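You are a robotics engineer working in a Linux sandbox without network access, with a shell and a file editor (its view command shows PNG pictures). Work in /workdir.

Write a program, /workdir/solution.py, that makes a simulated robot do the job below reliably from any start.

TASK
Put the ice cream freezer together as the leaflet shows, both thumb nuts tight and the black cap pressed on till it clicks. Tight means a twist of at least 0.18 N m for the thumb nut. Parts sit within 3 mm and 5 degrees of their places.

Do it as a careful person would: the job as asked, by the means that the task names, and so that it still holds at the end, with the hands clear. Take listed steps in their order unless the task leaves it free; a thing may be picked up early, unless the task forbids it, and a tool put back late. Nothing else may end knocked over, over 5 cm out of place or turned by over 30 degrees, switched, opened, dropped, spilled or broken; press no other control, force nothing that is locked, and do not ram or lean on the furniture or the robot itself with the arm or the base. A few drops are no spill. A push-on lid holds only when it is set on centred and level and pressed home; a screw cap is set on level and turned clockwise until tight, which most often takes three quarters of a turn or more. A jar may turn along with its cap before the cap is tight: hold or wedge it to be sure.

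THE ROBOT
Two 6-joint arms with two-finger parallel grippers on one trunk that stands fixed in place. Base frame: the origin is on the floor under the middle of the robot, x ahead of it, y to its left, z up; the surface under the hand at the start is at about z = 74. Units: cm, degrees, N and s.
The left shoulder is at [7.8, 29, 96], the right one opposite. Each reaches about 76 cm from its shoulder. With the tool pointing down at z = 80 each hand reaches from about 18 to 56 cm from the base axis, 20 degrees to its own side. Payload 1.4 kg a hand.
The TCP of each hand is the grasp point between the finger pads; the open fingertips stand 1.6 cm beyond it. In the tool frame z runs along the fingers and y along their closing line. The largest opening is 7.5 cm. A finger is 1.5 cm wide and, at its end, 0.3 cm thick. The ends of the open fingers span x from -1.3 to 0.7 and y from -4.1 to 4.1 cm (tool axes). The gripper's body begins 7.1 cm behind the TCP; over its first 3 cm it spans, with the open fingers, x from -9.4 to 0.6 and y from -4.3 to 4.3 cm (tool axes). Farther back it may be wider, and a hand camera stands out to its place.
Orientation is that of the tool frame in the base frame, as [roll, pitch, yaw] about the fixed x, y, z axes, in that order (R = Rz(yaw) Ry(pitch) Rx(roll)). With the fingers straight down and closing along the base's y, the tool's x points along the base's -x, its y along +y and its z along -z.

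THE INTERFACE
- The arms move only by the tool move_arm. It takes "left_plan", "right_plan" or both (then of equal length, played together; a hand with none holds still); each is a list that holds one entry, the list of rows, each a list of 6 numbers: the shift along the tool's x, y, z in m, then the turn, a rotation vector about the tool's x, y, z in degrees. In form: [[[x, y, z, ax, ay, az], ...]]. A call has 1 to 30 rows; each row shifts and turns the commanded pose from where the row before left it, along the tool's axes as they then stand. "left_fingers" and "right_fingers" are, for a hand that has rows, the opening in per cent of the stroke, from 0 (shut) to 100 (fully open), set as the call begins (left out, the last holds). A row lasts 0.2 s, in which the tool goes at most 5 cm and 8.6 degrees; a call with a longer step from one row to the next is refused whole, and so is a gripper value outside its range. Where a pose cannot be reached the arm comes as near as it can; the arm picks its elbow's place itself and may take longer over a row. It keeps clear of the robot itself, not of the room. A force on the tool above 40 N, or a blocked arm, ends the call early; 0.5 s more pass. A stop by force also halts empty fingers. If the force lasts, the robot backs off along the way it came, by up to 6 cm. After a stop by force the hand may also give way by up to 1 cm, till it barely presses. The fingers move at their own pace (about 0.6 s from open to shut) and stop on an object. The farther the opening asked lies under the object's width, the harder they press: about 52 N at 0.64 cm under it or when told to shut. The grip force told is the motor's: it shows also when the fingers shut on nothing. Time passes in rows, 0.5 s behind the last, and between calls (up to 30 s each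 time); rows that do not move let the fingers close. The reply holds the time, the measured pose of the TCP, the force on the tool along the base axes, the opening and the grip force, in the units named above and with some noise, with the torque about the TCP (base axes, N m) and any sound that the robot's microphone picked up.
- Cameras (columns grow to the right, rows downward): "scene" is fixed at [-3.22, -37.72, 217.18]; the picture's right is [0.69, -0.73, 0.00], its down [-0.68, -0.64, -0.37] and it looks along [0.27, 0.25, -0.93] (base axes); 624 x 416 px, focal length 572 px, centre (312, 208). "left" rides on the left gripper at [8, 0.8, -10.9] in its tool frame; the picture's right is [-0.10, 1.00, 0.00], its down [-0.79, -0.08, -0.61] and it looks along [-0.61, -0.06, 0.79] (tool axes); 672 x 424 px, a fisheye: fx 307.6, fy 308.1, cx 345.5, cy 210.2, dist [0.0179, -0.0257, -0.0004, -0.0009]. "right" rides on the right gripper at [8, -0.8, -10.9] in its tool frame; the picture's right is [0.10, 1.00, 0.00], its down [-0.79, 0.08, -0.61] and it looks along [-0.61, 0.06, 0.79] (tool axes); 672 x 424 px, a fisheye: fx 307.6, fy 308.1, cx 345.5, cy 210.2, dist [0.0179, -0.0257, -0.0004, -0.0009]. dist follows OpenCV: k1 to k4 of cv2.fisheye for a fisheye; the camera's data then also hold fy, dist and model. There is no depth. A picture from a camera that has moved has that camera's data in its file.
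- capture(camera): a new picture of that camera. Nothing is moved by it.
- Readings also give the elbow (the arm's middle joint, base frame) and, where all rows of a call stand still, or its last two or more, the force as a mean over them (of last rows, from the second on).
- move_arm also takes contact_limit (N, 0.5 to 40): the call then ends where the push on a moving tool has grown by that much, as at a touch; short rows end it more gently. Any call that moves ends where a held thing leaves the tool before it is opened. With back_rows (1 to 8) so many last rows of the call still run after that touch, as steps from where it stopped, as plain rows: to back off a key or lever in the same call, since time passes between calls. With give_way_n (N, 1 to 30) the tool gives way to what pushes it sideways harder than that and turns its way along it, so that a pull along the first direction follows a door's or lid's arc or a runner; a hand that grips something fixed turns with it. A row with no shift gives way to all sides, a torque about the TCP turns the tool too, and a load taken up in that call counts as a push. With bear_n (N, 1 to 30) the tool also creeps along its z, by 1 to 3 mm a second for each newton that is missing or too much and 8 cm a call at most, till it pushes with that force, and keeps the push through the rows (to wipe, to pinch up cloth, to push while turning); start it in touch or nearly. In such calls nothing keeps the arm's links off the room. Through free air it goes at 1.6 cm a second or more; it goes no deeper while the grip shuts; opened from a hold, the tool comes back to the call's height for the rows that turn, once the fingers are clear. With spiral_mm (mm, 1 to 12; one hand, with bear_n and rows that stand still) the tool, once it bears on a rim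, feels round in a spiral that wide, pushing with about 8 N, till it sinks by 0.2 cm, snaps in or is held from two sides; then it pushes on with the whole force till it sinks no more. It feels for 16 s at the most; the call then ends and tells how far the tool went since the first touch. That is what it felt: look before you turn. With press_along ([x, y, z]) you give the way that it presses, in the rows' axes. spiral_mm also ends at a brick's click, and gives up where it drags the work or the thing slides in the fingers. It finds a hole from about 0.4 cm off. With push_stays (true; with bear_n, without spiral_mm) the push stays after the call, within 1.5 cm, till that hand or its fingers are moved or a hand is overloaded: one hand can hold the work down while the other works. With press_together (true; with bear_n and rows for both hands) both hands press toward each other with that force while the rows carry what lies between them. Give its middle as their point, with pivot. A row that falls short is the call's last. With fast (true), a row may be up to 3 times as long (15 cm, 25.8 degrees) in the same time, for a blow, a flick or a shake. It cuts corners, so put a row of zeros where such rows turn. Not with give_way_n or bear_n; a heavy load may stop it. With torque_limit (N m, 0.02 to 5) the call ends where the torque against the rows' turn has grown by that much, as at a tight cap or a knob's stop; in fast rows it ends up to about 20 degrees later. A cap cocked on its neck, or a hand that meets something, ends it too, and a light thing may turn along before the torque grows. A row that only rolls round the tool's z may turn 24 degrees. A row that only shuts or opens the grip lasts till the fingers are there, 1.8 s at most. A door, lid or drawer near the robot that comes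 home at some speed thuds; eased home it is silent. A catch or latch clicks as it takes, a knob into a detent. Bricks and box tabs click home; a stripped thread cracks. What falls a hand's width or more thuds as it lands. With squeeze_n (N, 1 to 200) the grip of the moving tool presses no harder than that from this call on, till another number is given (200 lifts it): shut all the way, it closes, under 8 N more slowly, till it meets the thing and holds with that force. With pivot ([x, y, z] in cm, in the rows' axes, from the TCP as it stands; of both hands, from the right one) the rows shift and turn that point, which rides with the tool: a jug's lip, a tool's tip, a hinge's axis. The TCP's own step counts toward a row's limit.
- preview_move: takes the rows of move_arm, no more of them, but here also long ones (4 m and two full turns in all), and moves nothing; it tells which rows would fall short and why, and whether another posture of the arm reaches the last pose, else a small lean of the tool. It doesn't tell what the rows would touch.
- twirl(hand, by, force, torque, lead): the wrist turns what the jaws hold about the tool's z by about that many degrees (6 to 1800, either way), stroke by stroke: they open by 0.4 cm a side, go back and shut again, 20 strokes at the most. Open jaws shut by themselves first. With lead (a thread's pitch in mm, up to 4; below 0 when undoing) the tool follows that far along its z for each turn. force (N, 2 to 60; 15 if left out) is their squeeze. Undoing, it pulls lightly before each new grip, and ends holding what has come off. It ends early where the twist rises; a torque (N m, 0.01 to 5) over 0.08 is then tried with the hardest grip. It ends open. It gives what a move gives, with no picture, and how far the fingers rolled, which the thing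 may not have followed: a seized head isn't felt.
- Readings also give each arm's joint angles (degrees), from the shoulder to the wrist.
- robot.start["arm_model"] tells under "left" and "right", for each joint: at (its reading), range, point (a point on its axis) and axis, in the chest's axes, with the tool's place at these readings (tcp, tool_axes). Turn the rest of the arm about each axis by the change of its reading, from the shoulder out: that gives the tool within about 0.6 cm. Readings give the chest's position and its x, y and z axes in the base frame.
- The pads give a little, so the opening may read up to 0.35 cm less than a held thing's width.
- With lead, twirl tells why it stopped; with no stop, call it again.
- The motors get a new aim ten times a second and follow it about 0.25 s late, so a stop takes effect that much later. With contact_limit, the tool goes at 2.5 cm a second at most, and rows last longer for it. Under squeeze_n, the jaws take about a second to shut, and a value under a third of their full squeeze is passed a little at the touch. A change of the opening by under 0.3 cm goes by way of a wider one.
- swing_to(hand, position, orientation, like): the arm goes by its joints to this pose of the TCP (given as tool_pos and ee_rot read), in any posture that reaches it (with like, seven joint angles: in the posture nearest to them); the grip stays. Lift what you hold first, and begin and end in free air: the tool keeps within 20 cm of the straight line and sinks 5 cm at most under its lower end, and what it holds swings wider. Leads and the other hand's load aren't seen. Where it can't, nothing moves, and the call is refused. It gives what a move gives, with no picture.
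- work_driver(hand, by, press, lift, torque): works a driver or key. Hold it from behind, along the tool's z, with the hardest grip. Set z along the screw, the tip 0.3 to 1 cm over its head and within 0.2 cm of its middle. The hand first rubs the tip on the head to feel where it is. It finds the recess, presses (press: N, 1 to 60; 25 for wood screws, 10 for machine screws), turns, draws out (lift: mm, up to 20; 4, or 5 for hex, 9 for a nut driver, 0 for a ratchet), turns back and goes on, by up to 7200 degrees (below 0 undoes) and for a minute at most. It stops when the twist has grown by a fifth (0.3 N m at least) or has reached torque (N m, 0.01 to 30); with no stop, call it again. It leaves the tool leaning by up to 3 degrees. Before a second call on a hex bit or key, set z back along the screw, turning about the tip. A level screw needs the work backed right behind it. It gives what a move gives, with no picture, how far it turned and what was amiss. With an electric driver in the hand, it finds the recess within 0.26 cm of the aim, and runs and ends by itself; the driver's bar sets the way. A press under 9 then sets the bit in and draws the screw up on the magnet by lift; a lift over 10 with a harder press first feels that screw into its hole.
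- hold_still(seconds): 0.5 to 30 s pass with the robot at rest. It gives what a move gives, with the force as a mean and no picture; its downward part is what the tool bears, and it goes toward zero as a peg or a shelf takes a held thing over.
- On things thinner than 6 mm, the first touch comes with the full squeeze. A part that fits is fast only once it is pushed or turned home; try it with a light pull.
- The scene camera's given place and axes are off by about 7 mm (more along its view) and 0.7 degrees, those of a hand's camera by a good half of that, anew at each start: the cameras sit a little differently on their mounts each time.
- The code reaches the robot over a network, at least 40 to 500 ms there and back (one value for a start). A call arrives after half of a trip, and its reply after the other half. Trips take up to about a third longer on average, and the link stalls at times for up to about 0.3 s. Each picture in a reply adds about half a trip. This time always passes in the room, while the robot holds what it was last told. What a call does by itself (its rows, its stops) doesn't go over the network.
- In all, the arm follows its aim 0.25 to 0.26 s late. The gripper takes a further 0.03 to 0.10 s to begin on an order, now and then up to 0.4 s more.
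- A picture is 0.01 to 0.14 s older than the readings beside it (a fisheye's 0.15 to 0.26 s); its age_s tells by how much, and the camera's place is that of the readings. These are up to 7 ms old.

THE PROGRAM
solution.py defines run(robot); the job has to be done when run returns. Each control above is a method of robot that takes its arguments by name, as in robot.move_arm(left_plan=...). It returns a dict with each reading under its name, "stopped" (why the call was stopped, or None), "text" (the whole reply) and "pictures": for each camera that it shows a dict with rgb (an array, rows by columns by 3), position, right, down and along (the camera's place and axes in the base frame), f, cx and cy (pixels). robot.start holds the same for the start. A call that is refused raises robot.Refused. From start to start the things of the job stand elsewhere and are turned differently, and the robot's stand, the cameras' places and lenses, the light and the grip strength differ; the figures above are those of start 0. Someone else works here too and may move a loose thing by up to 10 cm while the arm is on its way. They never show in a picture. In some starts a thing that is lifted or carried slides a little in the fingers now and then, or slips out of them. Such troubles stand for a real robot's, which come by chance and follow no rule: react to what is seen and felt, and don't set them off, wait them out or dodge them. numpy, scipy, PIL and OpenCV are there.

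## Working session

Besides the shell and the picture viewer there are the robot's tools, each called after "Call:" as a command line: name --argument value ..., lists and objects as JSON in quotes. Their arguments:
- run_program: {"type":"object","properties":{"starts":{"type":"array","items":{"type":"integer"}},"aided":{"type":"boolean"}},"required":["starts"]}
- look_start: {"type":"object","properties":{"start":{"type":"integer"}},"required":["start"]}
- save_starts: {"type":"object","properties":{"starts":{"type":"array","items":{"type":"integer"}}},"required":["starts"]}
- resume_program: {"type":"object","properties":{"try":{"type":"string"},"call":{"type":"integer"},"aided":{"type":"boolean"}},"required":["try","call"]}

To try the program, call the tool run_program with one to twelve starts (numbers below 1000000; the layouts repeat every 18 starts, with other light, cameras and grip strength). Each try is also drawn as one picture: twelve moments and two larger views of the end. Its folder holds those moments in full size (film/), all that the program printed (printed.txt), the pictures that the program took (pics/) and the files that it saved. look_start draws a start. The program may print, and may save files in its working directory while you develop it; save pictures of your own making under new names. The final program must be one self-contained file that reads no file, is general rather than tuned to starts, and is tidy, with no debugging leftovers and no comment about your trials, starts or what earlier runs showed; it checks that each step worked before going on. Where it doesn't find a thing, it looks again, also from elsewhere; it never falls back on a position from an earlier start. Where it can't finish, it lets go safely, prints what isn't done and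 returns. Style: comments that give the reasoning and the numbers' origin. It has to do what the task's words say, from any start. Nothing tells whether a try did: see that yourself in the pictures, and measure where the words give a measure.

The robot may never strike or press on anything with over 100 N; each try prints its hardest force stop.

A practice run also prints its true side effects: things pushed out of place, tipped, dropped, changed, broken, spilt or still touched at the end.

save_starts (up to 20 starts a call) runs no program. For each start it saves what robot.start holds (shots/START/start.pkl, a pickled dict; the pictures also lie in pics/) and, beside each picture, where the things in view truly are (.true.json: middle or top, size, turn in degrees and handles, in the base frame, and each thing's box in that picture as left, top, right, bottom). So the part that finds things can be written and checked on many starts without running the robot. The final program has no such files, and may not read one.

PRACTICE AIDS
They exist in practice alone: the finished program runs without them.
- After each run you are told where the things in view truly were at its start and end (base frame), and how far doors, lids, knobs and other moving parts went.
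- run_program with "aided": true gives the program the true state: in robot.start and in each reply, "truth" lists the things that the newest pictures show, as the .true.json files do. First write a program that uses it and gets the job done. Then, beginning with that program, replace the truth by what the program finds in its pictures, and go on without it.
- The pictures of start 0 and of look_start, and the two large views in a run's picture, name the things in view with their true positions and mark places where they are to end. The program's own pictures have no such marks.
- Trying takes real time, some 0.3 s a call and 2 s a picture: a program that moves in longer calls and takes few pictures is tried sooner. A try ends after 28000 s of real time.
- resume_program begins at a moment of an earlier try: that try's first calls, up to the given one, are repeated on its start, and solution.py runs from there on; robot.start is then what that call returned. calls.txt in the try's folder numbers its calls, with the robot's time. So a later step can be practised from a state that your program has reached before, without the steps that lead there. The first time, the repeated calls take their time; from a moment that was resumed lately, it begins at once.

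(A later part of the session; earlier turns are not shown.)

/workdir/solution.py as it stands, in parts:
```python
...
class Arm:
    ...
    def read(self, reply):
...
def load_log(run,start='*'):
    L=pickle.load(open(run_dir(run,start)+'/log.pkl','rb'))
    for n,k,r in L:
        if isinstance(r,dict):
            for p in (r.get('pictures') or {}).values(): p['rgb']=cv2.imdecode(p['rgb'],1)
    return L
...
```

View /tmp/m.png

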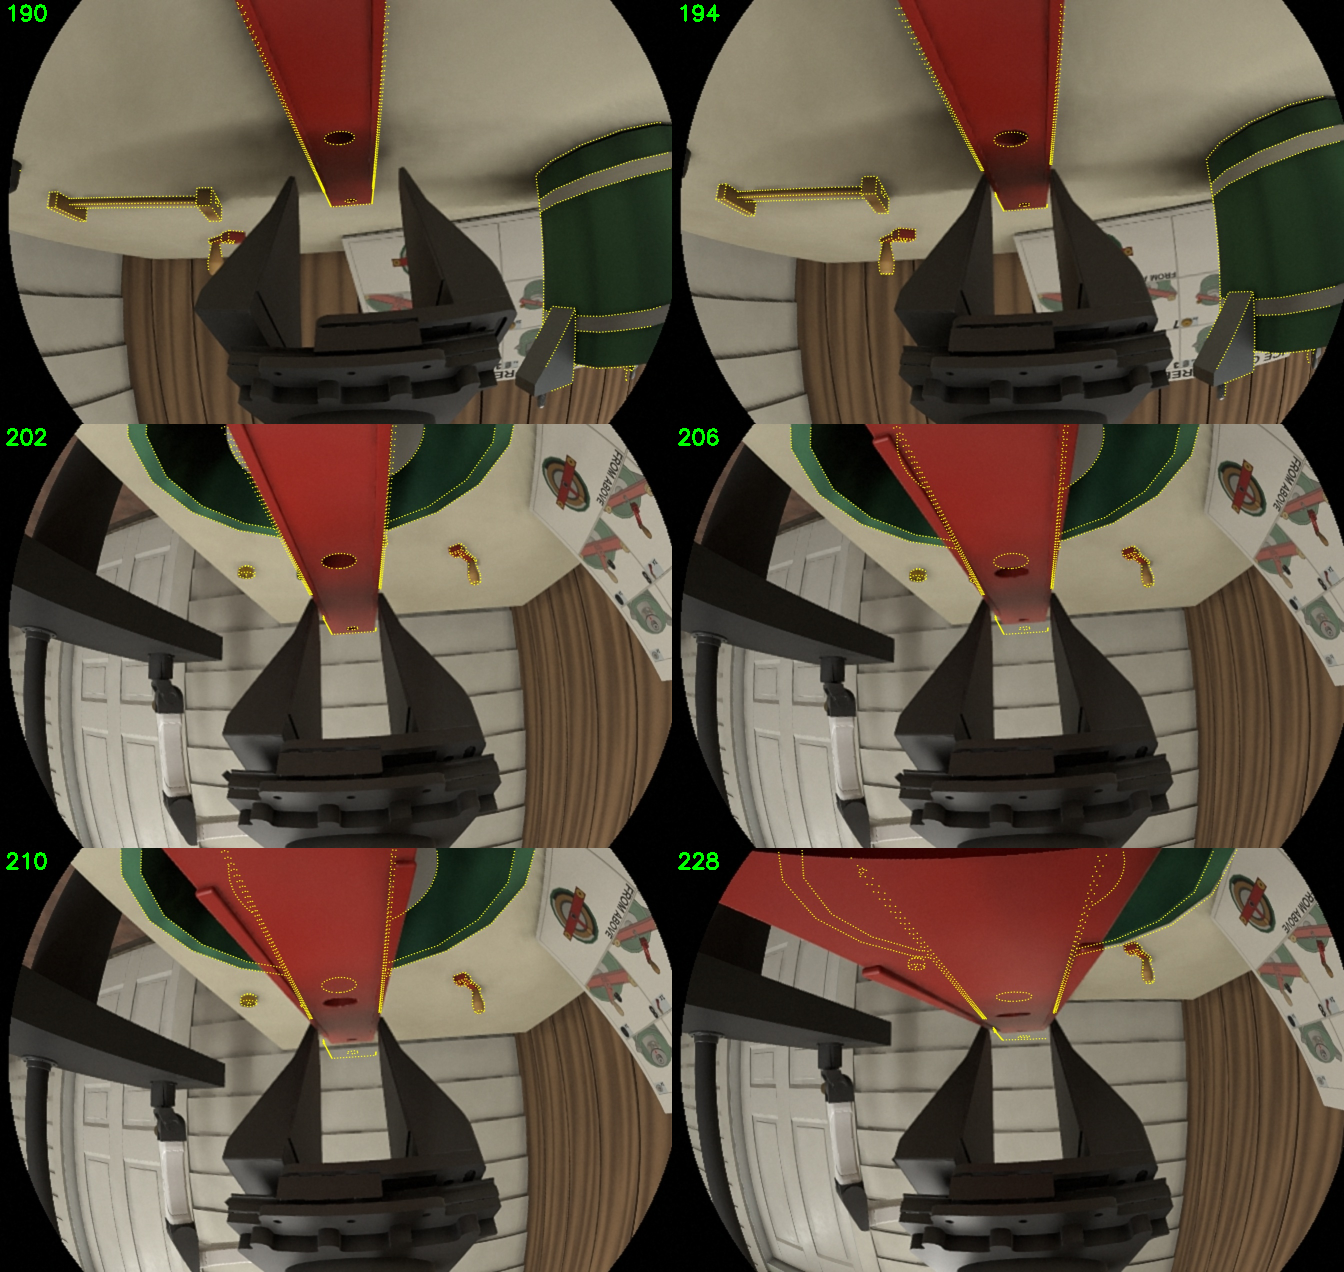

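```bash
cd /workdir && cat src/vis.py src/belief.py
```

```text
def lathe(profile, sides=24, phase=0.0, at=(0, 0, 0)):
    """A turned piece. profile: (radius, height, material of the band that starts here), going
    out along the bottom, up the outside and in along the top."""
    ring = np.array([heading(phase + 360 * i / sides) for i in range(sides)])
    points = np.vstack([r * ring + h * Z for r, h, _ in profile]) + at
    faces, paints = [], []
    for j, (r, _, paint) in enumerate(profile[:-1]):
        for i in range(sides):
            a, b = j * sides + i, j * sides + (i + 1) % sides
            for face, wide in (((a, b, b + sides), r), ((a, b + sides, a + sides), profile[j + 1][0])):
                if wide > 0:
                    faces.append(face)
                    paints.append(paint)
    return points, np.array(faces), paints


def solid(points, paint):
    """The convex piece round these points."""
    points = np.asarray(points, float)
    hull = ConvexHull(points)
    faces = hull.simplices
    a, b, c = points[faces].transpose(1, 0, 2)
    inward = np.sum(np.cross(b - a, c - a) * hull.equations[:, :3], axis=1) < 0
    faces[inward] = faces[inward, ::-1]
    return points, faces, [paint] * len(faces)


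def loft(sections, paint):
    """The piece that runs through these cross-sections of four corners each."""
    points, faces = np.vstack(sections), []
    quads = [(3, 2, 1, 0), tuple(range(len(points) - 4, len(points)))]
    quads += [(j + i, j + (i + 1) % 4, j + 4 + (i + 1) % 4, j + 4 + i) for j in range(0, len(points) - 4, 4) for i in range(4)]
    for a, b, c, d in quads:
        hollow = np.cross(points[b] - points[a], points[c] - points[a]) @ (points[d] - points[a]) > 0
        faces += [(a, b, d), (b, c, d)] if hollow else [(a, b, c), (a, c, d)]
    return points, np.array(faces), [paint] * len(faces)


def block(xs, ys, zs, paint):
    return solid([(x, y, z) for x in xs for y in ys for z in zs], paint)


def placed(piece, T):
    return apply(T, piece[0]), piece[1], piece[2]


class Mesh:
    """A thing's surface as triangles, with the edges that a picture can show."""

    def __init__(self, *pieces):
        starts = np.cumsum([0] + [len(p[0]) for p in pieces])
        self.points = np.vstack([p[0] for p in pieces])
        self.faces = np.vstack([p[1] + s for p, s in zip(pieces, starts)])
        self.paints = np.array([paint for p in pieces for paint in p[2]])
        self.middle = (self.points.min(axis=0) + self.points.max(axis=0)) / 2
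        self.half = self.points.max(axis=0) - self.middle
        self.radius = np.linalg.norm(self.points - self.middle, axis=1).max()
        a, b, c = self.points[self.faces].transpose(1, 0, 2)
        self.normals = unit(np.cross(b - a, c - a))
        owner = {(f[i], f[(i + 1) % 3]): n for n, f in enumerate(self.faces.tolist()) for i in range(3)}
        edges = np.array([(u, v, n, owner.get((v, u), n)) for (u, v), n in owner.items() if u < v or (v, u) not in owner])
        bend = np.sum(self.normals[edges[:, 2]] * self.normals[edges[:, 3]], axis=1)
        border = self.paints[edges[:, 2]] != self.paints[edges[:, 3]]
        keep = (bend < 0.9995) | border
        self.ends, self.sides = edges[keep, :2], edges[keep, 2:]
        # Bends under 35 degrees are shaded smoothly and show only as outlines.
        self.border, self.crease = border[keep], bend[keep] < 0.82

    def dots(self, spacing):
        """Points all over the surface, about spacing apart."""
        found = []
        for corners in self.points[self.faces]:
            n = int(np.linalg.norm(corners - np.roll(corners, 1, axis=0), axis=1).max() / spacing * 1.3) + 1
            i, j = np.triu_indices(n + 1)
            found.append(np.c_[i, j - i, n - j] / n @ corners)
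        found = np.vstack([self.points, *found])
        return found[np.unique(np.round(found / spacing), axis=0, return_index=True)[1]]

    @cached_property
    def tree(self):
        return cKDTree(self.dots(0.3))

    @cached_property
    def spots(self):
        """Some points spread evenly over the surface, and the material and the normal at each."""
        a, b, c = self.points[self.faces].transpose(1, 0, 2)
        areas = np.cumsum(np.linalg.norm(np.cross(b - a, c - a), axis=1))
        faces = np.searchsorted(areas, np.linspace(0, areas[-1], 162)[1:-1])
        shares = np.random.default_rng(0).dirichlet([1, 1, 1], len(faces))
        return np.einsum('ni,nij->nj', shares, self.points[self.faces[faces]]), self.paints[faces], self.normals[faces]

    @cached_property
    def cloud(self):
        return self.dots(0.9)


class View:
    """A picture with its lens. Points are given in the camera's axes (right, down, along)."""

    def __init__(self, picture):
        self.rgb = picture['rgb']
        self.size = np.array(self.rgb.shape[1::-1])
        axes = np.array([picture['right'], picture['down'], picture['along']]).T
        self.pose = pose(picture['position'], Rotation.from_matrix(axes).as_matrix())
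        self.focal = np.array([picture['f'], picture.get('fy', picture['f'])])
        self.centre = np.array([picture['cx'], picture['cy']])
        self.bend = picture.get('dist')
        self.maps = {}
        self.tone = cv2.GaussianBlur(self.rgb.astype(np.float32), (0, 0), 0.7)
        self.free = np.ones(self.rgb.shape[:2], np.uint8)
        if self.bend is not None:
            v, u = np.indices(self.free.shape)
            self.free[np.hypot(u - self.centre[0], v - self.centre[1]) > 328] = 0  # the fisheye's black corners

    def spread(self, angle):
        return angle * (1 + sum(k * angle ** (2 * i + 2) for i, k in enumerate(self.bend)))

    def project(self, P):
        if self.bend is None:
            return P[..., :2] / np.maximum(P[..., 2:], 1e-3) * self.focal + self.centre
        r = np.maximum(np.linalg.norm(P[..., :2], axis=-1, keepdims=True), 1e-9)
        return P[..., :2] / r * self.spread(np.minimum(np.arctan2(r, P[..., 2:]), 1.45)) * self.focal + self.centre

    def rays(self, pixels):
        u = (np.asarray(pixels, float) - self.centre) / self.focal
        if self.bend is None:
            return unit(np.concatenate([u, np.ones_like(u[..., :1])], axis=-1))
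        r = np.maximum(np.linalg.norm(u, axis=-1, keepdims=True), 1e-9)
        angles = np.linspace(0, 1.45, 300)
        angle = np.interp(r, self.spread(angles), angles)
        return np.concatenate([u / r * np.sin(angle), np.cos(angle)], axis=-1)

    def usable(self, pixels):
        u = np.round(pixels).astype(int)
        inside = np.all((u >= 2) & (u < self.size - 2), axis=-1)
        u = np.clip(u, 0, self.size - 1)
        return inside & (self.free[u[..., 1], u[..., 0]] > 0)


def sample(image, pixels):
    flat = pixels.reshape(len(pixels), -1, 2).astype(np.float32)
    values = cv2.remap(image, flat[..., 0], flat[..., 1], cv2.INTER_LINEAR, borderMode=cv2.BORDER_REPLICATE)
    return values.reshape(pixels.shape[:-1] + image.shape[2:])


def first_hit(rays, bodies):
    """Distance along each ray from the camera to the nearest of the bodies (mesh, pose in the camera)."""
    depth = np.full(len(rays), np.inf)
    rays = rays.astype(np.float32)
    for mesh, T in bodies:
        a, b, c = apply(T, mesh.points)[mesh.faces].astype(np.float32).transpose(1, 0, 2)
        n = np.cross(b - a, c - a)
        height = np.sum(n * a, axis=1)
        a, b, c, n, height = (v[height < 0] for v in (a, b, c, n, height))
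        inside = (rays @ np.cross(a, b).T <= 0) & (rays @ np.cross(b, c).T <= 0) & (rays @ np.cross(c, a).T <= 0)
        i, j = np.nonzero(inside)
        np.minimum.at(depth, i, height[j] / np.minimum(np.sum(rays[i] * n[j], axis=1), -1e-12))
    return depth


def shadow(view, mesh, T):
    """The pixels that a mesh at T (in the camera) covers."""
    corners = apply(T, mesh.points)[mesh.faces]
    corners = corners[(np.sum((mesh.normals @ T[:3, :3].T) * corners[:, 0], axis=1) < 0) & (corners[..., 2].max(axis=1) > 0)]
    shares = np.linspace(0, 0.8, 5)[:, None]  # a fisheye bends straight edges
    rims = corners[:, :, None] * (1 - shares) + np.roll(corners, -1, axis=1)[:, :, None] * shares
    mask = np.zeros(view.rgb.shape[:2], np.uint8)
    for rim in np.round(view.project(rims.reshape(-1, 15, 3)) * 4).astype(np.int32):
        cv2.fillPoly(mask, [rim], 1, shift=2)
    return mask


class Outline:
    """Points along those edges of a mesh that a view shows, with the mesh at T in the camera."""

    def __init__(self, view, mesh, T, others=(), spacing=3.0):
        P = apply(T, mesh.points)
        facing = np.sum((mesh.normals @ T[:3, :3].T) * P[mesh.faces[:, 0]], axis=1) < 0
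        one, two = facing[mesh.sides].T
        shown = np.nonzero((one != two) | ((one | two) & (mesh.border | mesh.crease)))[0]
        a, b = view.project(P[mesh.ends[shown].T])
        length = np.minimum(np.linalg.norm(b - a, axis=1), 400) + 1e-6
        run = np.cumsum(length)
        marks = np.arange(spacing / 2, run[-1], spacing)
        k = np.searchsorted(run, marks)
        share, edge = ((run[k] - marks) / length[k])[:, None], shown[k]
        u, v = mesh.ends[edge].T
        Q = P[u] * share + P[v] * (1 - share)
        pixels = view.project(Q)
        along = unit(view.project(Q + 0.01 * unit(P[v] - P[u])) - pixels)
        distance = np.linalg.norm(Q, axis=1) - 0.12
        whole = np.nonzero(first_hit(unit(Q), [(mesh, T)]) > distance)[0]
        keep = whole[view.usable(pixels[whole]) & (first_hit(unit(Q[whole]), others) > distance[whole])]
        self.share = len(keep) / max(1, len(whole))  # of the outline, neither hidden nor out of the picture
        self.points = (mesh.points[u] * share + mesh.points[v] * (1 - share))[keep]
        self.pixels, self.normals = pixels[keep], along[keep] @ [[0, 1], [-1, 0]]
        self.strong = ((one != two) | mesh.border)[edge[keep]]

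    def match(self, view, reach):
        """For each point the offset (px, along its normal) of the edge that the picture shows
        within reach, and a weight that is 0 where it shows none."""
        if not len(self.pixels):
            return np.zeros(0), np.zeros(0)
        steps = np.arange(-reach - 1.5, reach + 1.51, 0.5)
        across = self.pixels[:, None] + steps[None, :, None] * self.normals[:, None]
        along = self.normals[:, None] @ [[0, 1], [-1, 0]]
        tone = sum(sample(view.tone, across + s * along) for s in (-1.2, 0, 1.2)) / 3
        slope = np.linalg.norm(tone[:, 2:] - tone[:, :-2], axis=2) * view.usable(across[:, 1:-1])
        left, mid, right, steps = slope[:, :-2], slope[:, 1:-1], slope[:, 2:], steps[2:-2]
        contrast = mid / (tone[:, 2:-2].mean(axis=2) + 25)
        merit = (mid >= left) * (mid > right) * (left > 0) * (right > 0) * np.sqrt(np.minimum(contrast, 0.25)) * np.exp(-(steps / reach) ** 2)
        i, j = np.arange(len(merit)), merit.argmax(axis=1)
        left, mid, right = left[i, j], mid[i, j], right[i, j]
        offset = steps[j] + 0.25 * np.clip((left - right) / np.minimum(left + right - 2 * mid, -1e-6), -1, 1)
        # The picture's gamma shifts an edge toward its darker side: by 0.3 px at full contrast.
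        before, at, after = (sample(view.tone, self.pixels + self.normals * (offset[:, None] + s)).mean(axis=1) for s in (-1.5, 0, 1.5))
        offset += 0.3 * np.clip((after - before) / (at + 25), -1, 1)
        return offset, (merit[i, j] > 0) * np.clip((contrast[i, j] - 0.02) / 0.08, 0, 1)


def edge_maps(view, spread):
    """For eight directions, how clearly an edge across that direction lies within spread px."""
    if spread not in view.maps:
        gx, gy = (cv2.Sobel(view.tone, cv2.CV_32F, a, 1 - a, scale=0.125) for a in (1, 0))
        xx, xy, yy = ((a * b).sum(axis=2) for a, b in ((gx, gx), (gx, gy), (gy, gy)))
        contrast = np.sqrt(xx + yy) / (view.tone.mean(axis=2) + 25)
        ridge = contrast > 0.9 * cv2.blur(contrast, (5, 5)) + 0.008  # soft shadows have no ridge
        strength = np.clip((contrast - 0.02) / 0.08, 0, 1) * ridge * view.free
        angle = np.arctan2(2 * xy, xx - yy)
        disc = cv2.getStructuringElement(cv2.MORPH_ELLIPSE, (2 * spread + 1,) * 2)
        maps = [strength * np.clip(3.5 * np.cos(angle - k * np.pi / 4) - 2.4, 0, 1) for k in range(8)]
        view.maps[spread] = np.array([cv2.GaussianBlur(cv2.dilate(m.astype(np.float32), disc), (0, 0), 0.4 + 0.6 * spread) for m in maps])
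    return view.maps[spread]


def edge_scores(view, pixels, normals, spread):
    """How well each set of outline points (last axes: point, xy) lies on the picture's edges."""
    kind = np.round(np.arctan2(normals[..., 1], normals[..., 0]) * 8 / np.pi).astype(int) % 8
    at = np.clip(np.round(pixels).astype(int), 0, view.size - 1)
    return edge_maps(view, spread)[kind, at[..., 1], at[..., 0]].mean(axis=-1)


def best_start(view, T, outline, S):
    """Tries the outline at every shift in the picture that the covariance S allows, and with each of
    the two likeliest changes of its shape. Gives the best as a motion, and the px still in doubt."""
    some = slice(None, None, 1 + len(outline.pixels) // 150)
    root = np.linalg.cholesky(S)
    rates = pixel_rates(view, T, outline)[some] @ root
    mean = rates.mean(axis=0)
    sway = mean @ mean.T + 0.3 * np.eye(2)
    to_shift = mean.T @ np.linalg.inv(sway)
    still = np.eye(6) - to_shift @ mean
    sizes, ways = np.linalg.svd((rates @ still).reshape(-1, 6) / np.sqrt(len(rates)), full_matrices=False)[1:]
    blur = np.sqrt(np.trace(sway))
    if blur < 1.6 and sizes[0] < 1:
        return np.zeros(6), 0
    spread = 1 if blur < 5 else 2
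    reach = np.minimum(3 * np.sqrt(np.diag(sway)) + 1, 80) // spread
    shifts = spread * np.stack(np.meshgrid(*(np.arange(-r, r + 1) for r in reach)), axis=-1).reshape(-1, 2)
    steps = [np.linspace(-2.4, 2.4, 2 * min(n, 4) + 1) if n else [0] for n in (0.8 * sizes[:2]).astype(int)]
    best = (-np.inf, None)
    for a in steps[0]:
        for b in steps[1]:
            change = still @ (a * ways[0] + b * ways[1])
            pixels = view.project(apply(T @ nudge(root @ change), outline.points[some]))
            motions = change + shifts @ to_shift.T
            scores = edge_scores(view, pixels + shifts[:, None], outline.normals[some], spread) - 0.008 * np.sum(motions**2, axis=1)
            if scores.max() > best[0]:
                best = scores.max(), motions[scores.argmax()]
    return root @ best[1], np.linalg.norm(np.r_[np.minimum(sizes[:2], 1.5), sizes[2:]]) + spread / 2


def pixel_rates(view, T, outline):
    """How far each point of the outline moves in the picture per unit of a small motion of its mesh."""
    moved = [view.project(apply(T @ nudge(1e-4 * m), outline.points)) for m in np.eye(6)]
    return np.stack([(m - outline.pixels) / 1e-4 for m in moved], axis=-1)


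class Fit:
    """Lays a mesh on a picture's edges, starting from the pose T (in the camera) whose error has
    the covariance S. Gives the motion from T, its information, and how well the picture agrees."""

    def __init__(self, view, mesh, T, S, others=(), rims_only=False):
        self.motion, self.information, self.support, self.surprise, self.count = np.zeros(6), np.zeros((6, 6)), 0.0, 0.0, 0
        self.outline = outline = Outline(view, mesh, T, others)
        self.share = outline.share
        if len(outline.pixels) < 10:
            return
        self.count = len(outline.pixels)
        self.motion, rest = best_start(view, T, outline, S)
        reaches = [r for r in (9, 7, 5, 4) if r < 2.5 * rest + 1] + [3, 2, 2]
        prior = np.linalg.inv(S)
        for reach in reaches:
            now = T @ nudge(self.motion)
            self.outline = outline = Outline(view, mesh, now, others)
            self.count, self.share = len(outline.pixels), outline.share
            if self.count < 10:
                return
            offset, clear = outline.match(view, reach)
            A = np.einsum('ni,nij->nj', outline.normals, pixel_rates(view, now, outline))
            # An edge is found to about 0.3 px, but neighbours share their errors (shading, bevels,
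            # the model's own), so that a long outline is worth no more than some 25 points.
            scale = max(0.6, reach / 3.5)
            worth = clear * np.where(outline.strong, 1, 0.5 * (not rims_only)) / (1 + self.count / 25) / (0.5 * scale) ** 2
            step = np.zeros(6)
            for _ in range(5):
                weight = worth / (1 + ((offset - A @ step) / scale) ** 2)
                self.information = A.T @ (A * weight[:, None])
                step = np.linalg.solve(self.information + prior, A.T @ (weight * offset) - prior @ self.motion)
            self.motion = motion_of(nudge(self.motion) @ nudge(step))
        self.agrees = np.minimum(2 * clear, 1) * (np.abs(offset - A @ step) < 1.1)
        self.support = np.average(self.agrees, weights=np.where(outline.strong, 1, 1e-3 if rims_only else 0.3))
        self.surprise = np.sqrt(self.motion @ prior @ self.motion)
class Belief:
    """One Kalman filter over the arms' errors, the cameras' mounts and the parts' poses. It keeps
    what they have in common, so that a part seen beside the pail is known well against the pail
    even while both are known poorly in the room."""

    def __init__(self):
        self.P, self.members = np.zeros((0, 0)), []

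    def claim(self, member, spread):
        n = len(self.P)
        self.P = np.pad(self.P, (0, len(spread)))
        self.P[n:, n:] = np.diag(np.square(spread))
        self.members.append(member)
        return slice(n, len(self.P))

    def loosen(self, slot, spread, axes=None):
        root = np.diag(spread) if axes is None else adjoint(axes) * spread
        self.P[slot, slot] += root @ root.T

    def forget(self, slot, spread):
        self.P[slot], self.P[:, slot] = 0, 0
        self.loosen(slot, spread)

    def saved(self):
        return self.P.copy(), [dict(vars(member)) for member in self.members]

    def restore(self, saved):
        self.P = saved[0].copy()
        for member, state in zip(self.members, saved[1]):
            vars(member).update(state)

    def against(self, thing, other):
        """Rates of the thing's motion (in its own axes) as seen from the other, or from the room."""
        return adjoint(inv(thing.pose())) @ (thing.rates() - (other.rates() if other else 0))

    def covariance(self, H):
        return H @ self.P @ H.T + 1e-9 * np.eye(len(H))

    def settle(self, H, motion, information):
        """Takes in a finding that moved the best guess of H x by motion, with that information."""
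        S, PH = self.covariance(H), self.P @ H.T
        change = PH @ np.linalg.solve(S, motion)
        self.P -= PH @ np.linalg.solve(np.eye(len(H)) + information @ S, information) @ PH.T
        self.P = (self.P + self.P.T) / 2
        for member in self.members:
            member.absorb(change[member.slot])

    def measure(self, H, value, spread):
        S, noise = self.covariance(H), np.diag(np.square(spread))
        self.settle(H, S @ np.linalg.solve(S + noise, value), np.linalg.inv(noise))


class Thing:
    """Something with an estimated pose on its holder: an arm, another thing, or (None) the room."""

    def __init__(self, belief, name, mesh, holder=None, local=np.eye(4), spread=np.zeros(6)):
        self.belief, self.name, self.mesh, self.holder, self.local = belief, name, mesh, holder, local
        self.slot = belief.claim(self, spread)

    def pose(self):
        return self.holder.pose() @ self.local if self.holder else self.local

    def rates(self):
        """Its motion in the room's axes per unit of each of the filter's unknowns."""
        J = self.holder.rates() if self.holder else np.zeros((6, len(self.belief.P)))
        J[:, self.slot] += adjoint(self.pose())
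        return J

    def absorb(self, change):
        self.local = self.local @ nudge(change)

    def put(self, holder, local, spread):
        """Starts afresh from this pose."""
        self.holder, self.local = holder, local
        self.belief.forget(self.slot, spread)

    def pass_to(self, holder):
        """From now on it moves with this holder."""
        A = np.eye(len(self.belief.P))
        A[self.slot] = self.belief.against(self, holder)
        self.belief.P = A @ self.belief.P @ A.T
        self.holder, self.local = holder, inv(holder.pose()) @ self.pose() if holder else self.pose()

    def loosen(self, spread, axes=None):
        """It may have moved by spread, in its own axes or in these (given in the room's)."""
        self.belief.loosen(self.slot, spread, None if axes is None else inv(self.pose()) @ axes)

    def expect(self, other, T, spread):
        """Takes in that it lies at the pose T (room axes) against the other, within spread."""
        self.belief.measure(self.belief.against(self, other), motion_of(inv(self.pose()) @ T), spread)
```

```bash
cd /workdir && cat > t54.py <<'E'
import glob,re
for d in sorted(glob.glob('runs/0[23][0-9]_start*')):
    try: L=open(d+'/dbg.txt').read().splitlines()
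    except: continue
    for i,l in enumerate(L):
        if l.startswith('FIT bridge'):
            j=next((k for k in range(i,len(L)) if 'released' in L[k] or 'left the' in L[k] or 'does not' in L[k]),len(L)-1)
            sup=[float(m.group(1)) for x in L[i:j] for m in [re.search(r'bridge!* \d+:([\d.]+)',x)] if m]
            p=max(k for k in range(i) if L[k].startswith('PICK bridge')) if any(x.startswith('PICK bridge') for x in L[:i]) else i
            pre=[float(m.group(1)) for x in L[p:i] for m in [re.search(r'bridge!* \d+:([\d.]+)',x)] if m]
            print(d[5:],L[p][12:18],l[11:],'pre',pre,'sup',sup[:4],'n',len(sup),'wig',sum('wiggled' in x for x in L[i:j]))
E
python3 t54.py
python3 - <<'E'
import sys;sys.argv=['x']
exec(open('/workdir/solution.py').read())
L=load_log(36,14)
ims=[list(L[n][2]['pictures'].values())[0]['rgb'][:,:,::-1] for n in (190,210)]
cv2.imwrite('/tmp/m.png',np.vstack([cv2.resize(im[:220,120:460],None,fx=3,fy=3,interpolation=cv2.INTER_CUBIC) for im in ims]))
E
```

```text
022_start0 left c cost 6.5 lean 48 pre [0.99, 0.83, 0.85, 0.85] sup [] n 0 wig 0
022_start0 left c cost 3.7 lean 41 pre [0.99, 0.88, 0.84, 0.86] sup [0.87, 0.85, 0.87, 0.87] n 13 wig 0
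023_start0 left c cost 6.5 lean 48 pre [0.99, 0.85, 0.84, 0.9] sup [0.86, 0.89, 0.87, 0.91] n 12 wig 0
023_start2 right  cost 1.2 lean 40 pre [0.99, 0.84, 0.71, 0.7] sup [0.75, 0.74, 0.73, 0.73] n 10 wig 0
024_start1 right  cost 2.6 lean 40 pre [1.0, 0.85, 0.83, 0.88] sup [0.82, 0.81, 0.84, 0.82] n 9 wig 0
024_start13 right  cost 10.0 lean 35 pre [0.93, 0.88, 0.86, 0.86] sup [0.87, 0.89, 0.89, 0.9] n 7 wig 0
024_start14 left c cost 8.8 lean 40 pre [0.99, 0.71, 0.67, 0.53] sup [0.59, 0.58, 0.6, 0.59] n 8 wig 0
024_start4 right  cost 1.5 lean 40 pre [1.0, 0.78, 0.69, 0.72] sup [0.63, 0.66, 0.66, 0.67] n 8 wig 0
024_start5 left c cost 1.0 lean 40 pre [0.99, 0.82, 0.73, 0.75] sup [0.7, 0.71, 0.7, 0.7] n 7 wig 0
024_start7 right  cost 8.3 lean 21 pre [0.78, 0.77, 0.74, 0.71] sup [0.65, 0.67, 0.64, 0.65] n 9 wig 0
026_start1 right  cost 2.7 lean 40 pre [0.99, 0.9, 0.83, 0.86] sup [0.85, 0.82, 0.85, 0.84] n 10 wig 0
026_start11 right  cost 2.4 lean 48 pre [0.97, 0.83, 0.85, 0.88] sup [0.89, 0.9, 0.92, 0.89] n 13 wig 0
026_start3 right  cost 0.8 lean 24 pre [1.0, 0.79, 0.73, 0.64] sup [0.64, 0.65, 0.63, 0.66] n 8 wig 0
026_start6 right  cost 2.4 lean 40 pre [0.9, 0.84, 0.78, 0.83] sup [0.82, 0.82, 0.81, 0.8] n 35 wig 0
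026_start8 left c cost 3.2 lean 48 pre [1.0, 0.87, 0.87, 0.89] sup [0.92, 0.91, 0.89, 0.88] n 9 wig 0
026_start9 left c cost 10.1 lean 42 pre [0.98, 0.83, 0.8, 0.84] sup [0.81, 0.82, 0.79, 0.8] n 8 wig 0
029_start10 right  cost 3.1 lean 40 pre [1.0, 0.91, 0.87, 0.84] sup [0.86, 0.88, 0.87, 0.88] n 12 wig 1
029_start12 left c cost 3.1 lean 40 pre [1.0, 0.85, 0.81, 0.84] sup [0.87, 0.86, 0.86, 0.87] n 11 wig 1
029_start16 right  cost 1.8 lean 24 pre [0.97, 0.93, 0.89, 0.84] sup [0.91, 0.9, 0.91, 0.9] n 16 wig 1
029_start17 right  cost 1.6 lean 24 pre [0.96, 0.84, 0.76, 0.69] sup [0.68, 0.7, 0.74, 0.75] n 12 wig 2
029_start26 left c cost 3.2 lean 48 pre [0.98, 0.89, 0.88, 0.89] sup [0.87, 0.84, 0.88, 0.84] n 9 wig 0
029_start29 right  cost 2.4 lean 48 pre [0.97, 0.83, 0.85, 0.89] sup [0.89, 0.85, 0.89, 0.84] n 12 wig 1
031_start3 right  cost 0.8 lean 24 pre [1.0, 0.81, 0.78, 0.68] sup [0.97, 0.8, 0.77, 0.75] n 4 wig 0
031_start3 right  cost 1.2 lean 15 pre [0.97, 0.8, 0.77, 0.75] sup [] n 0 wig 0
031_start3 right  cost 1.2 lean 15 pre [0.97, 0.8, 0.77, 0.75] sup [] n 0 wig 0
031_start3 right  cost 1.2 lean 15 pre [0.97, 0.8, 0.77, 0.75] sup [] n 0 wig 0
031_start3 right  cost 1.2 lean 15 pre [0.97, 0.8, 0.77, 0.75] sup [] n 0 wig 0
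031_start3 right  cost 1.2 lean 15 pre [0.97, 0.8, 0.77, 0.75] sup [] n 0 wig 0
031_start3 right  cost 1.2 lean 15 pre [0.97, 0.8, 0.77, 0.75] sup [] n 0 wig 0
031_start3 right  cost 1.2 lean 15 pre [0.97, 0.8, 0.77, 0.75] sup [] n 0 wig 0
031_start3 right  cost 1.2 lean 15 pre [0.97, 0.8, 0.77, 0.75] sup [] n 0 wig 0
031_start3 right  cost 1.2 lean 15 pre [0.97, 0.8, 0.77, 0.75] sup [] n 0 wig 0
031_start3 right  cost 1.2 lean 15 pre [0.97, 0.8, 0.77, 0.75] sup [] n 0 wig 0
031_start3 right  cost 1.2 lean 15 pre [0.97, 0.8, 0.77, 0.75] sup [] n 0 wig 0
031_start3 right  cost 1.2 lean 15 pre [0.97, 0.8, 0.77, 0.75] sup [] n 0 wig 0
031_start3 right  cost 1.2 lean 15 pre [0.97, 0.8, 0.77, 0.75] sup [] n 0 wig 0
031_start6 right  cost 2.3 lean 40 pre [0.94, 0.79, 0.71, 0.83] sup [0.92, 0.68, 0.55, 0.83] n 4 wig 0
031_start6 right  cost 4.6 lean 43 pre [0.92, 0.68, 0.55, 0.83] sup [] n 0 wig 0
031_start6 right  cost 4.6 lean 43 pre [0.92, 0.68, 0.55, 0.83] sup [] n 0 wig 0
031_start6 right  cost 4.6 lean 43 pre [0.92, 0.68, 0.55, 0.83] sup [] n 0 wig 0
031_start6 right  cost 4.6 lean 43 pre [0.92, 0.68, 0.55, 0.83] sup [] n 0 wig 0
031_start6 right  cost 4.6 lean 43 pre [0.92, 0.68, 0.55, 0.83] sup [] n 0 wig 0
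031_start6 right  cost 4.6 lean 43 pre [0.92, 0.68, 0.55, 0.83] sup [] n 0 wig 0
031_start6 right  cost 4.6 lean 43 pre [0.92, 0.68, 0.55, 0.83] sup [] n 0 wig 0
031_start6 right  cost 4.6 lean 43 pre [0.92, 0.68, 0.55, 0.83] sup [] n 0 wig 0
031_start6 right  cost 4.6 lean 43 pre [0.92, 0.68, 0.55, 0.83] sup [] n 0 wig 0
031_start6 right  cost 4.6 lean 43 pre [0.92, 0.68, 0.55, 0.83] sup [] n 0 wig 0
031_start6 right  cost 4.6 lean 43 pre [0.92, 0.68, 0.55, 0.83] sup [] n 0 wig 0
031_start6 right  cost 4.6 lean 43 pre [0.92, 0.68, 0.55, 0.83] sup [] n 0 wig 0
031_start6 right  cost 4.6 lean 43 pre [0.92, 0.68, 0.55, 0.83] sup [] n 0 wig 0
034_start13 right  cost 4.1 lean 41 pre [0.91, 0.85, 0.72, 0.88] sup [0.82, 0.93] n 2 wig 0
034_start3 right  cost 0.8 lean 24 pre [1.0, 0.9, 0.78, 0.72] sup [] n 0 wig 0
034_start3 right  cost 0.8 lean 24 pre [1.0, 0.9, 0.78, 0.72] sup [] n 0 wig 0
034_start3 right  cost 0.8 lean 24 pre [1.0, 0.9, 0.78, 0.72] sup [] n 0 wig 0
034_start3 right  cost 0.8 lean 24 pre [1.0, 0.9, 0.78, 0.72] sup [] n 0 wig 0
034_start3 right  cost 0.8 lean 24 pre [1.0, 0.9, 0.78, 0.72] sup [] n 0 wig 0
034_start3 right  cost 0.8 lean 24 pre [1.0, 0.9, 0.78, 0.72] sup [] n 0 wig 0
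034_start3 right  cost 0.8 lean 24 pre [1.0, 0.9, 0.78, 0.72] sup [] n 0 wig 0
034_start3 right  cost 0.8 lean 24 pre [1.0, 0.9, 0.78, 0.72] sup [] n 0 wig 0
034_start3 right  cost 0.8 lean 24 pre [1.0, 0.9, 0.78, 0.72] sup [] n 0 wig 0
034_start3 right  cost 0.8 lean 24 pre [1.0, 0.9, 0.78, 0.72] sup [] n 0 wig 0
034_start3 right  cost 0.8 lean 24 pre [1.0, 0.9, 0.78, 0.72] sup [] n 0 wig 0
034_start3 right  cost 0.8 lean 24 pre [1.0, 0.9, 0.78, 0.72] sup [] n 0 wig 0
034_start3 right  cost 0.8 lean 24 pre [1.0, 0.9, 0.78, 0.72] sup [] n 0 wig 0
034_start3 right  cost 0.8 lean 24 pre [1.0, 0.9, 0.78, 0.72] sup [] n 0 wig 0
034_start6 right  cost 2.4 lean 40 pre [0.96, 0.84, 0.73, 0.83] sup [] n 0 wig 0
034_start6 right  cost 2.4 lean 40 pre [0.96, 0.84, 0.73, 0.83] sup [] n 0 wig 0
034_start6 right  cost 2.4 lean 40 pre [0.96, 0.84, 0.73, 0.83] sup [] n 0 wig 0
034_start6 right  cost 2.4 lean 40 pre [0.96, 0.84, 0.73, 0.83] sup [] n 0 wig 0
034_start6 right  cost 2.4 lean 40 pre [0.96, 0.84, 0.73, 0.83] sup [] n 0 wig 0
034_start6 right  cost 2.4 lean 40 pre [0.96, 0.84, 0.73, 0.83] sup [] n 0 wig 0
034_start6 right  cost 2.4 lean 40 pre [0.96, 0.84, 0.73, 0.83] sup [] n 0 wig 0
034_start6 right  cost 2.4 lean 40 pre [0.96, 0.84, 0.73, 0.83] sup [] n 0 wig 0
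034_start6 right  cost 2.4 lean 40 pre [0.96, 0.84, 0.73, 0.83] sup [] n 0 wig 0
034_start6 right  cost 2.4 lean 40 pre [0.96, 0.84, 0.73, 0.83] sup [] n 0 wig 0
034_start6 right  cost 2.4 lean 40 pre [0.96, 0.84, 0.73, 0.83] sup [] n 0 wig 0
034_start6 right  cost 2.4 lean 40 pre [0.96, 0.84, 0.73, 0.83] sup [] n 0 wig 0
034_start6 right  cost 2.4 lean 40 pre [0.96, 0.84, 0.73, 0.83] sup [] n 0 wig 0
034_start6 right  cost 2.4 lean 40 pre [0.96, 0.84, 0.73, 0.83] sup [] n 0 wig 0
034_start9 left c cost 4.4 lean 40 pre [0.99, 0.82, 0.77, 0.87] sup [] n 0 wig 0
034_start9 left c cost 4.4 lean 40 pre [0.99, 0.82, 0.77, 0.87] sup [] n 0 wig 0
034_start9 left c cost 4.4 lean 40 pre [0.99, 0.82, 0.77, 0.87] sup [] n 0 wig 0
034_start9 left c cost 4.4 lean 40 pre [0.99, 0.82, 0.77, 0.87] sup [] n 0 wig 0
034_start9 left c cost 4.4 lean 40 pre [0.99, 0.82, 0.77, 0.87] sup [] n 0 wig 0
034_start9 left c cost 4.4 lean 40 pre [0.99, 0.82, 0.77, 0.87] sup [] n 0 wig 0
034_start9 left c cost 4.4 lean 40 pre [0.99, 0.82, 0.77, 0.87] sup [] n 0 wig 0
034_start9 left c cost 4.4 lean 40 pre [0.99, 0.82, 0.77, 0.87] sup [] n 0 wig 0
034_start9 left c cost 4.4 lean 40 pre [0.99, 0.82, 0.77, 0.87] sup [] n 0 wig 0
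034_start9 left c cost 4.4 lean 40 pre [0.99, 0.82, 0.77, 0.87] sup [] n 0 wig 0
034_start9 left c cost 4.4 lean 40 pre [0.99, 0.82, 0.77, 0.87] sup [] n 0 wig 0
034_start9 left c cost 4.4 lean 40 pre [0.99, 0.82, 0.77, 0.87] sup [] n 0 wig 0
034_start9 left c cost 4.4 lean 40 pre [0.99, 0.82, 0.77, 0.87] sup [] n 0 wig 0
034_start9 left c cost 4.4 lean 40 pre [0.99, 0.82, 0.77, 0.87] sup [] n 0 wig 0
035_start14 left c cost 8.1 lean 40 pre [0.99, 0.76, 0.7, 0.53] sup [0.63, 0.64, 0.62, 0.62] n 19 wig 3
035_start19 left c cost 2.1 lean 16 pre [0.99, 0.92, 0.87, 0.79] sup [0.74, 0.77, 0.77, 0.77] n 9 wig 0
035_start22 right  cost 1.5 lean 39 pre [0.99, 0.82, 0.72, 0.73] sup [0.65, 0.64, 0.67, 0.65] n 10 wig 1
035_start28 right  cost 3.2 lean 40 pre [0.98, 0.88, 0.86, 0.84] sup [0.82, 0.84, 0.84, 0.83] n 11 wig 0
035_start31 right  cost 10.1 lean 34 pre [0.92, 0.92, 0.85, 0.81] sup [0.81, 0.86, 0.86, 0.84] n 14 wig 1
036_start12 left c cost 3.1 lean 40 pre [1.0, 0.85, 0.81, 0.84] sup [0.87, 0.87, 0.87, 0.87] n 9 wig 0
036_start14 left c cost 9.2 lean 40 pre [1.0, 0.75, 0.7, 0.52] sup [0.62, 0.64, 0.62, 0.62] n 60 wig 9
036_start19 right  cost 2.7 lean 40 pre [0.99, 0.87, 0.83, 0.9] sup [0.83, 0.83, 0.82, 0.84] n 18 wig 2
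036_start20 right  cost 1.2 lean 40 pre [0.98, 0.83, 0.75, 0.68] sup [] n 0 wig 0
036_start20 left c cost 1.8 lean 40 pre [0.98, 0.81, 0.75, 0.67] sup [0.74, 0.74, 0.73, 0.71] n 11 wig 1
036_start21 right  cost 0.7 lean 24 pre [0.99, 0.78, 0.72, 0.69] sup [0.7, 0.7, 0.7, 0.68] n 9 wig 0
036_start23 left c cost 1.0 lean 40 pre [0.99, 0.79, 0.68, 0.73] sup [0.71, 0.7, 0.63, 0.7] n 12 wig 1
```

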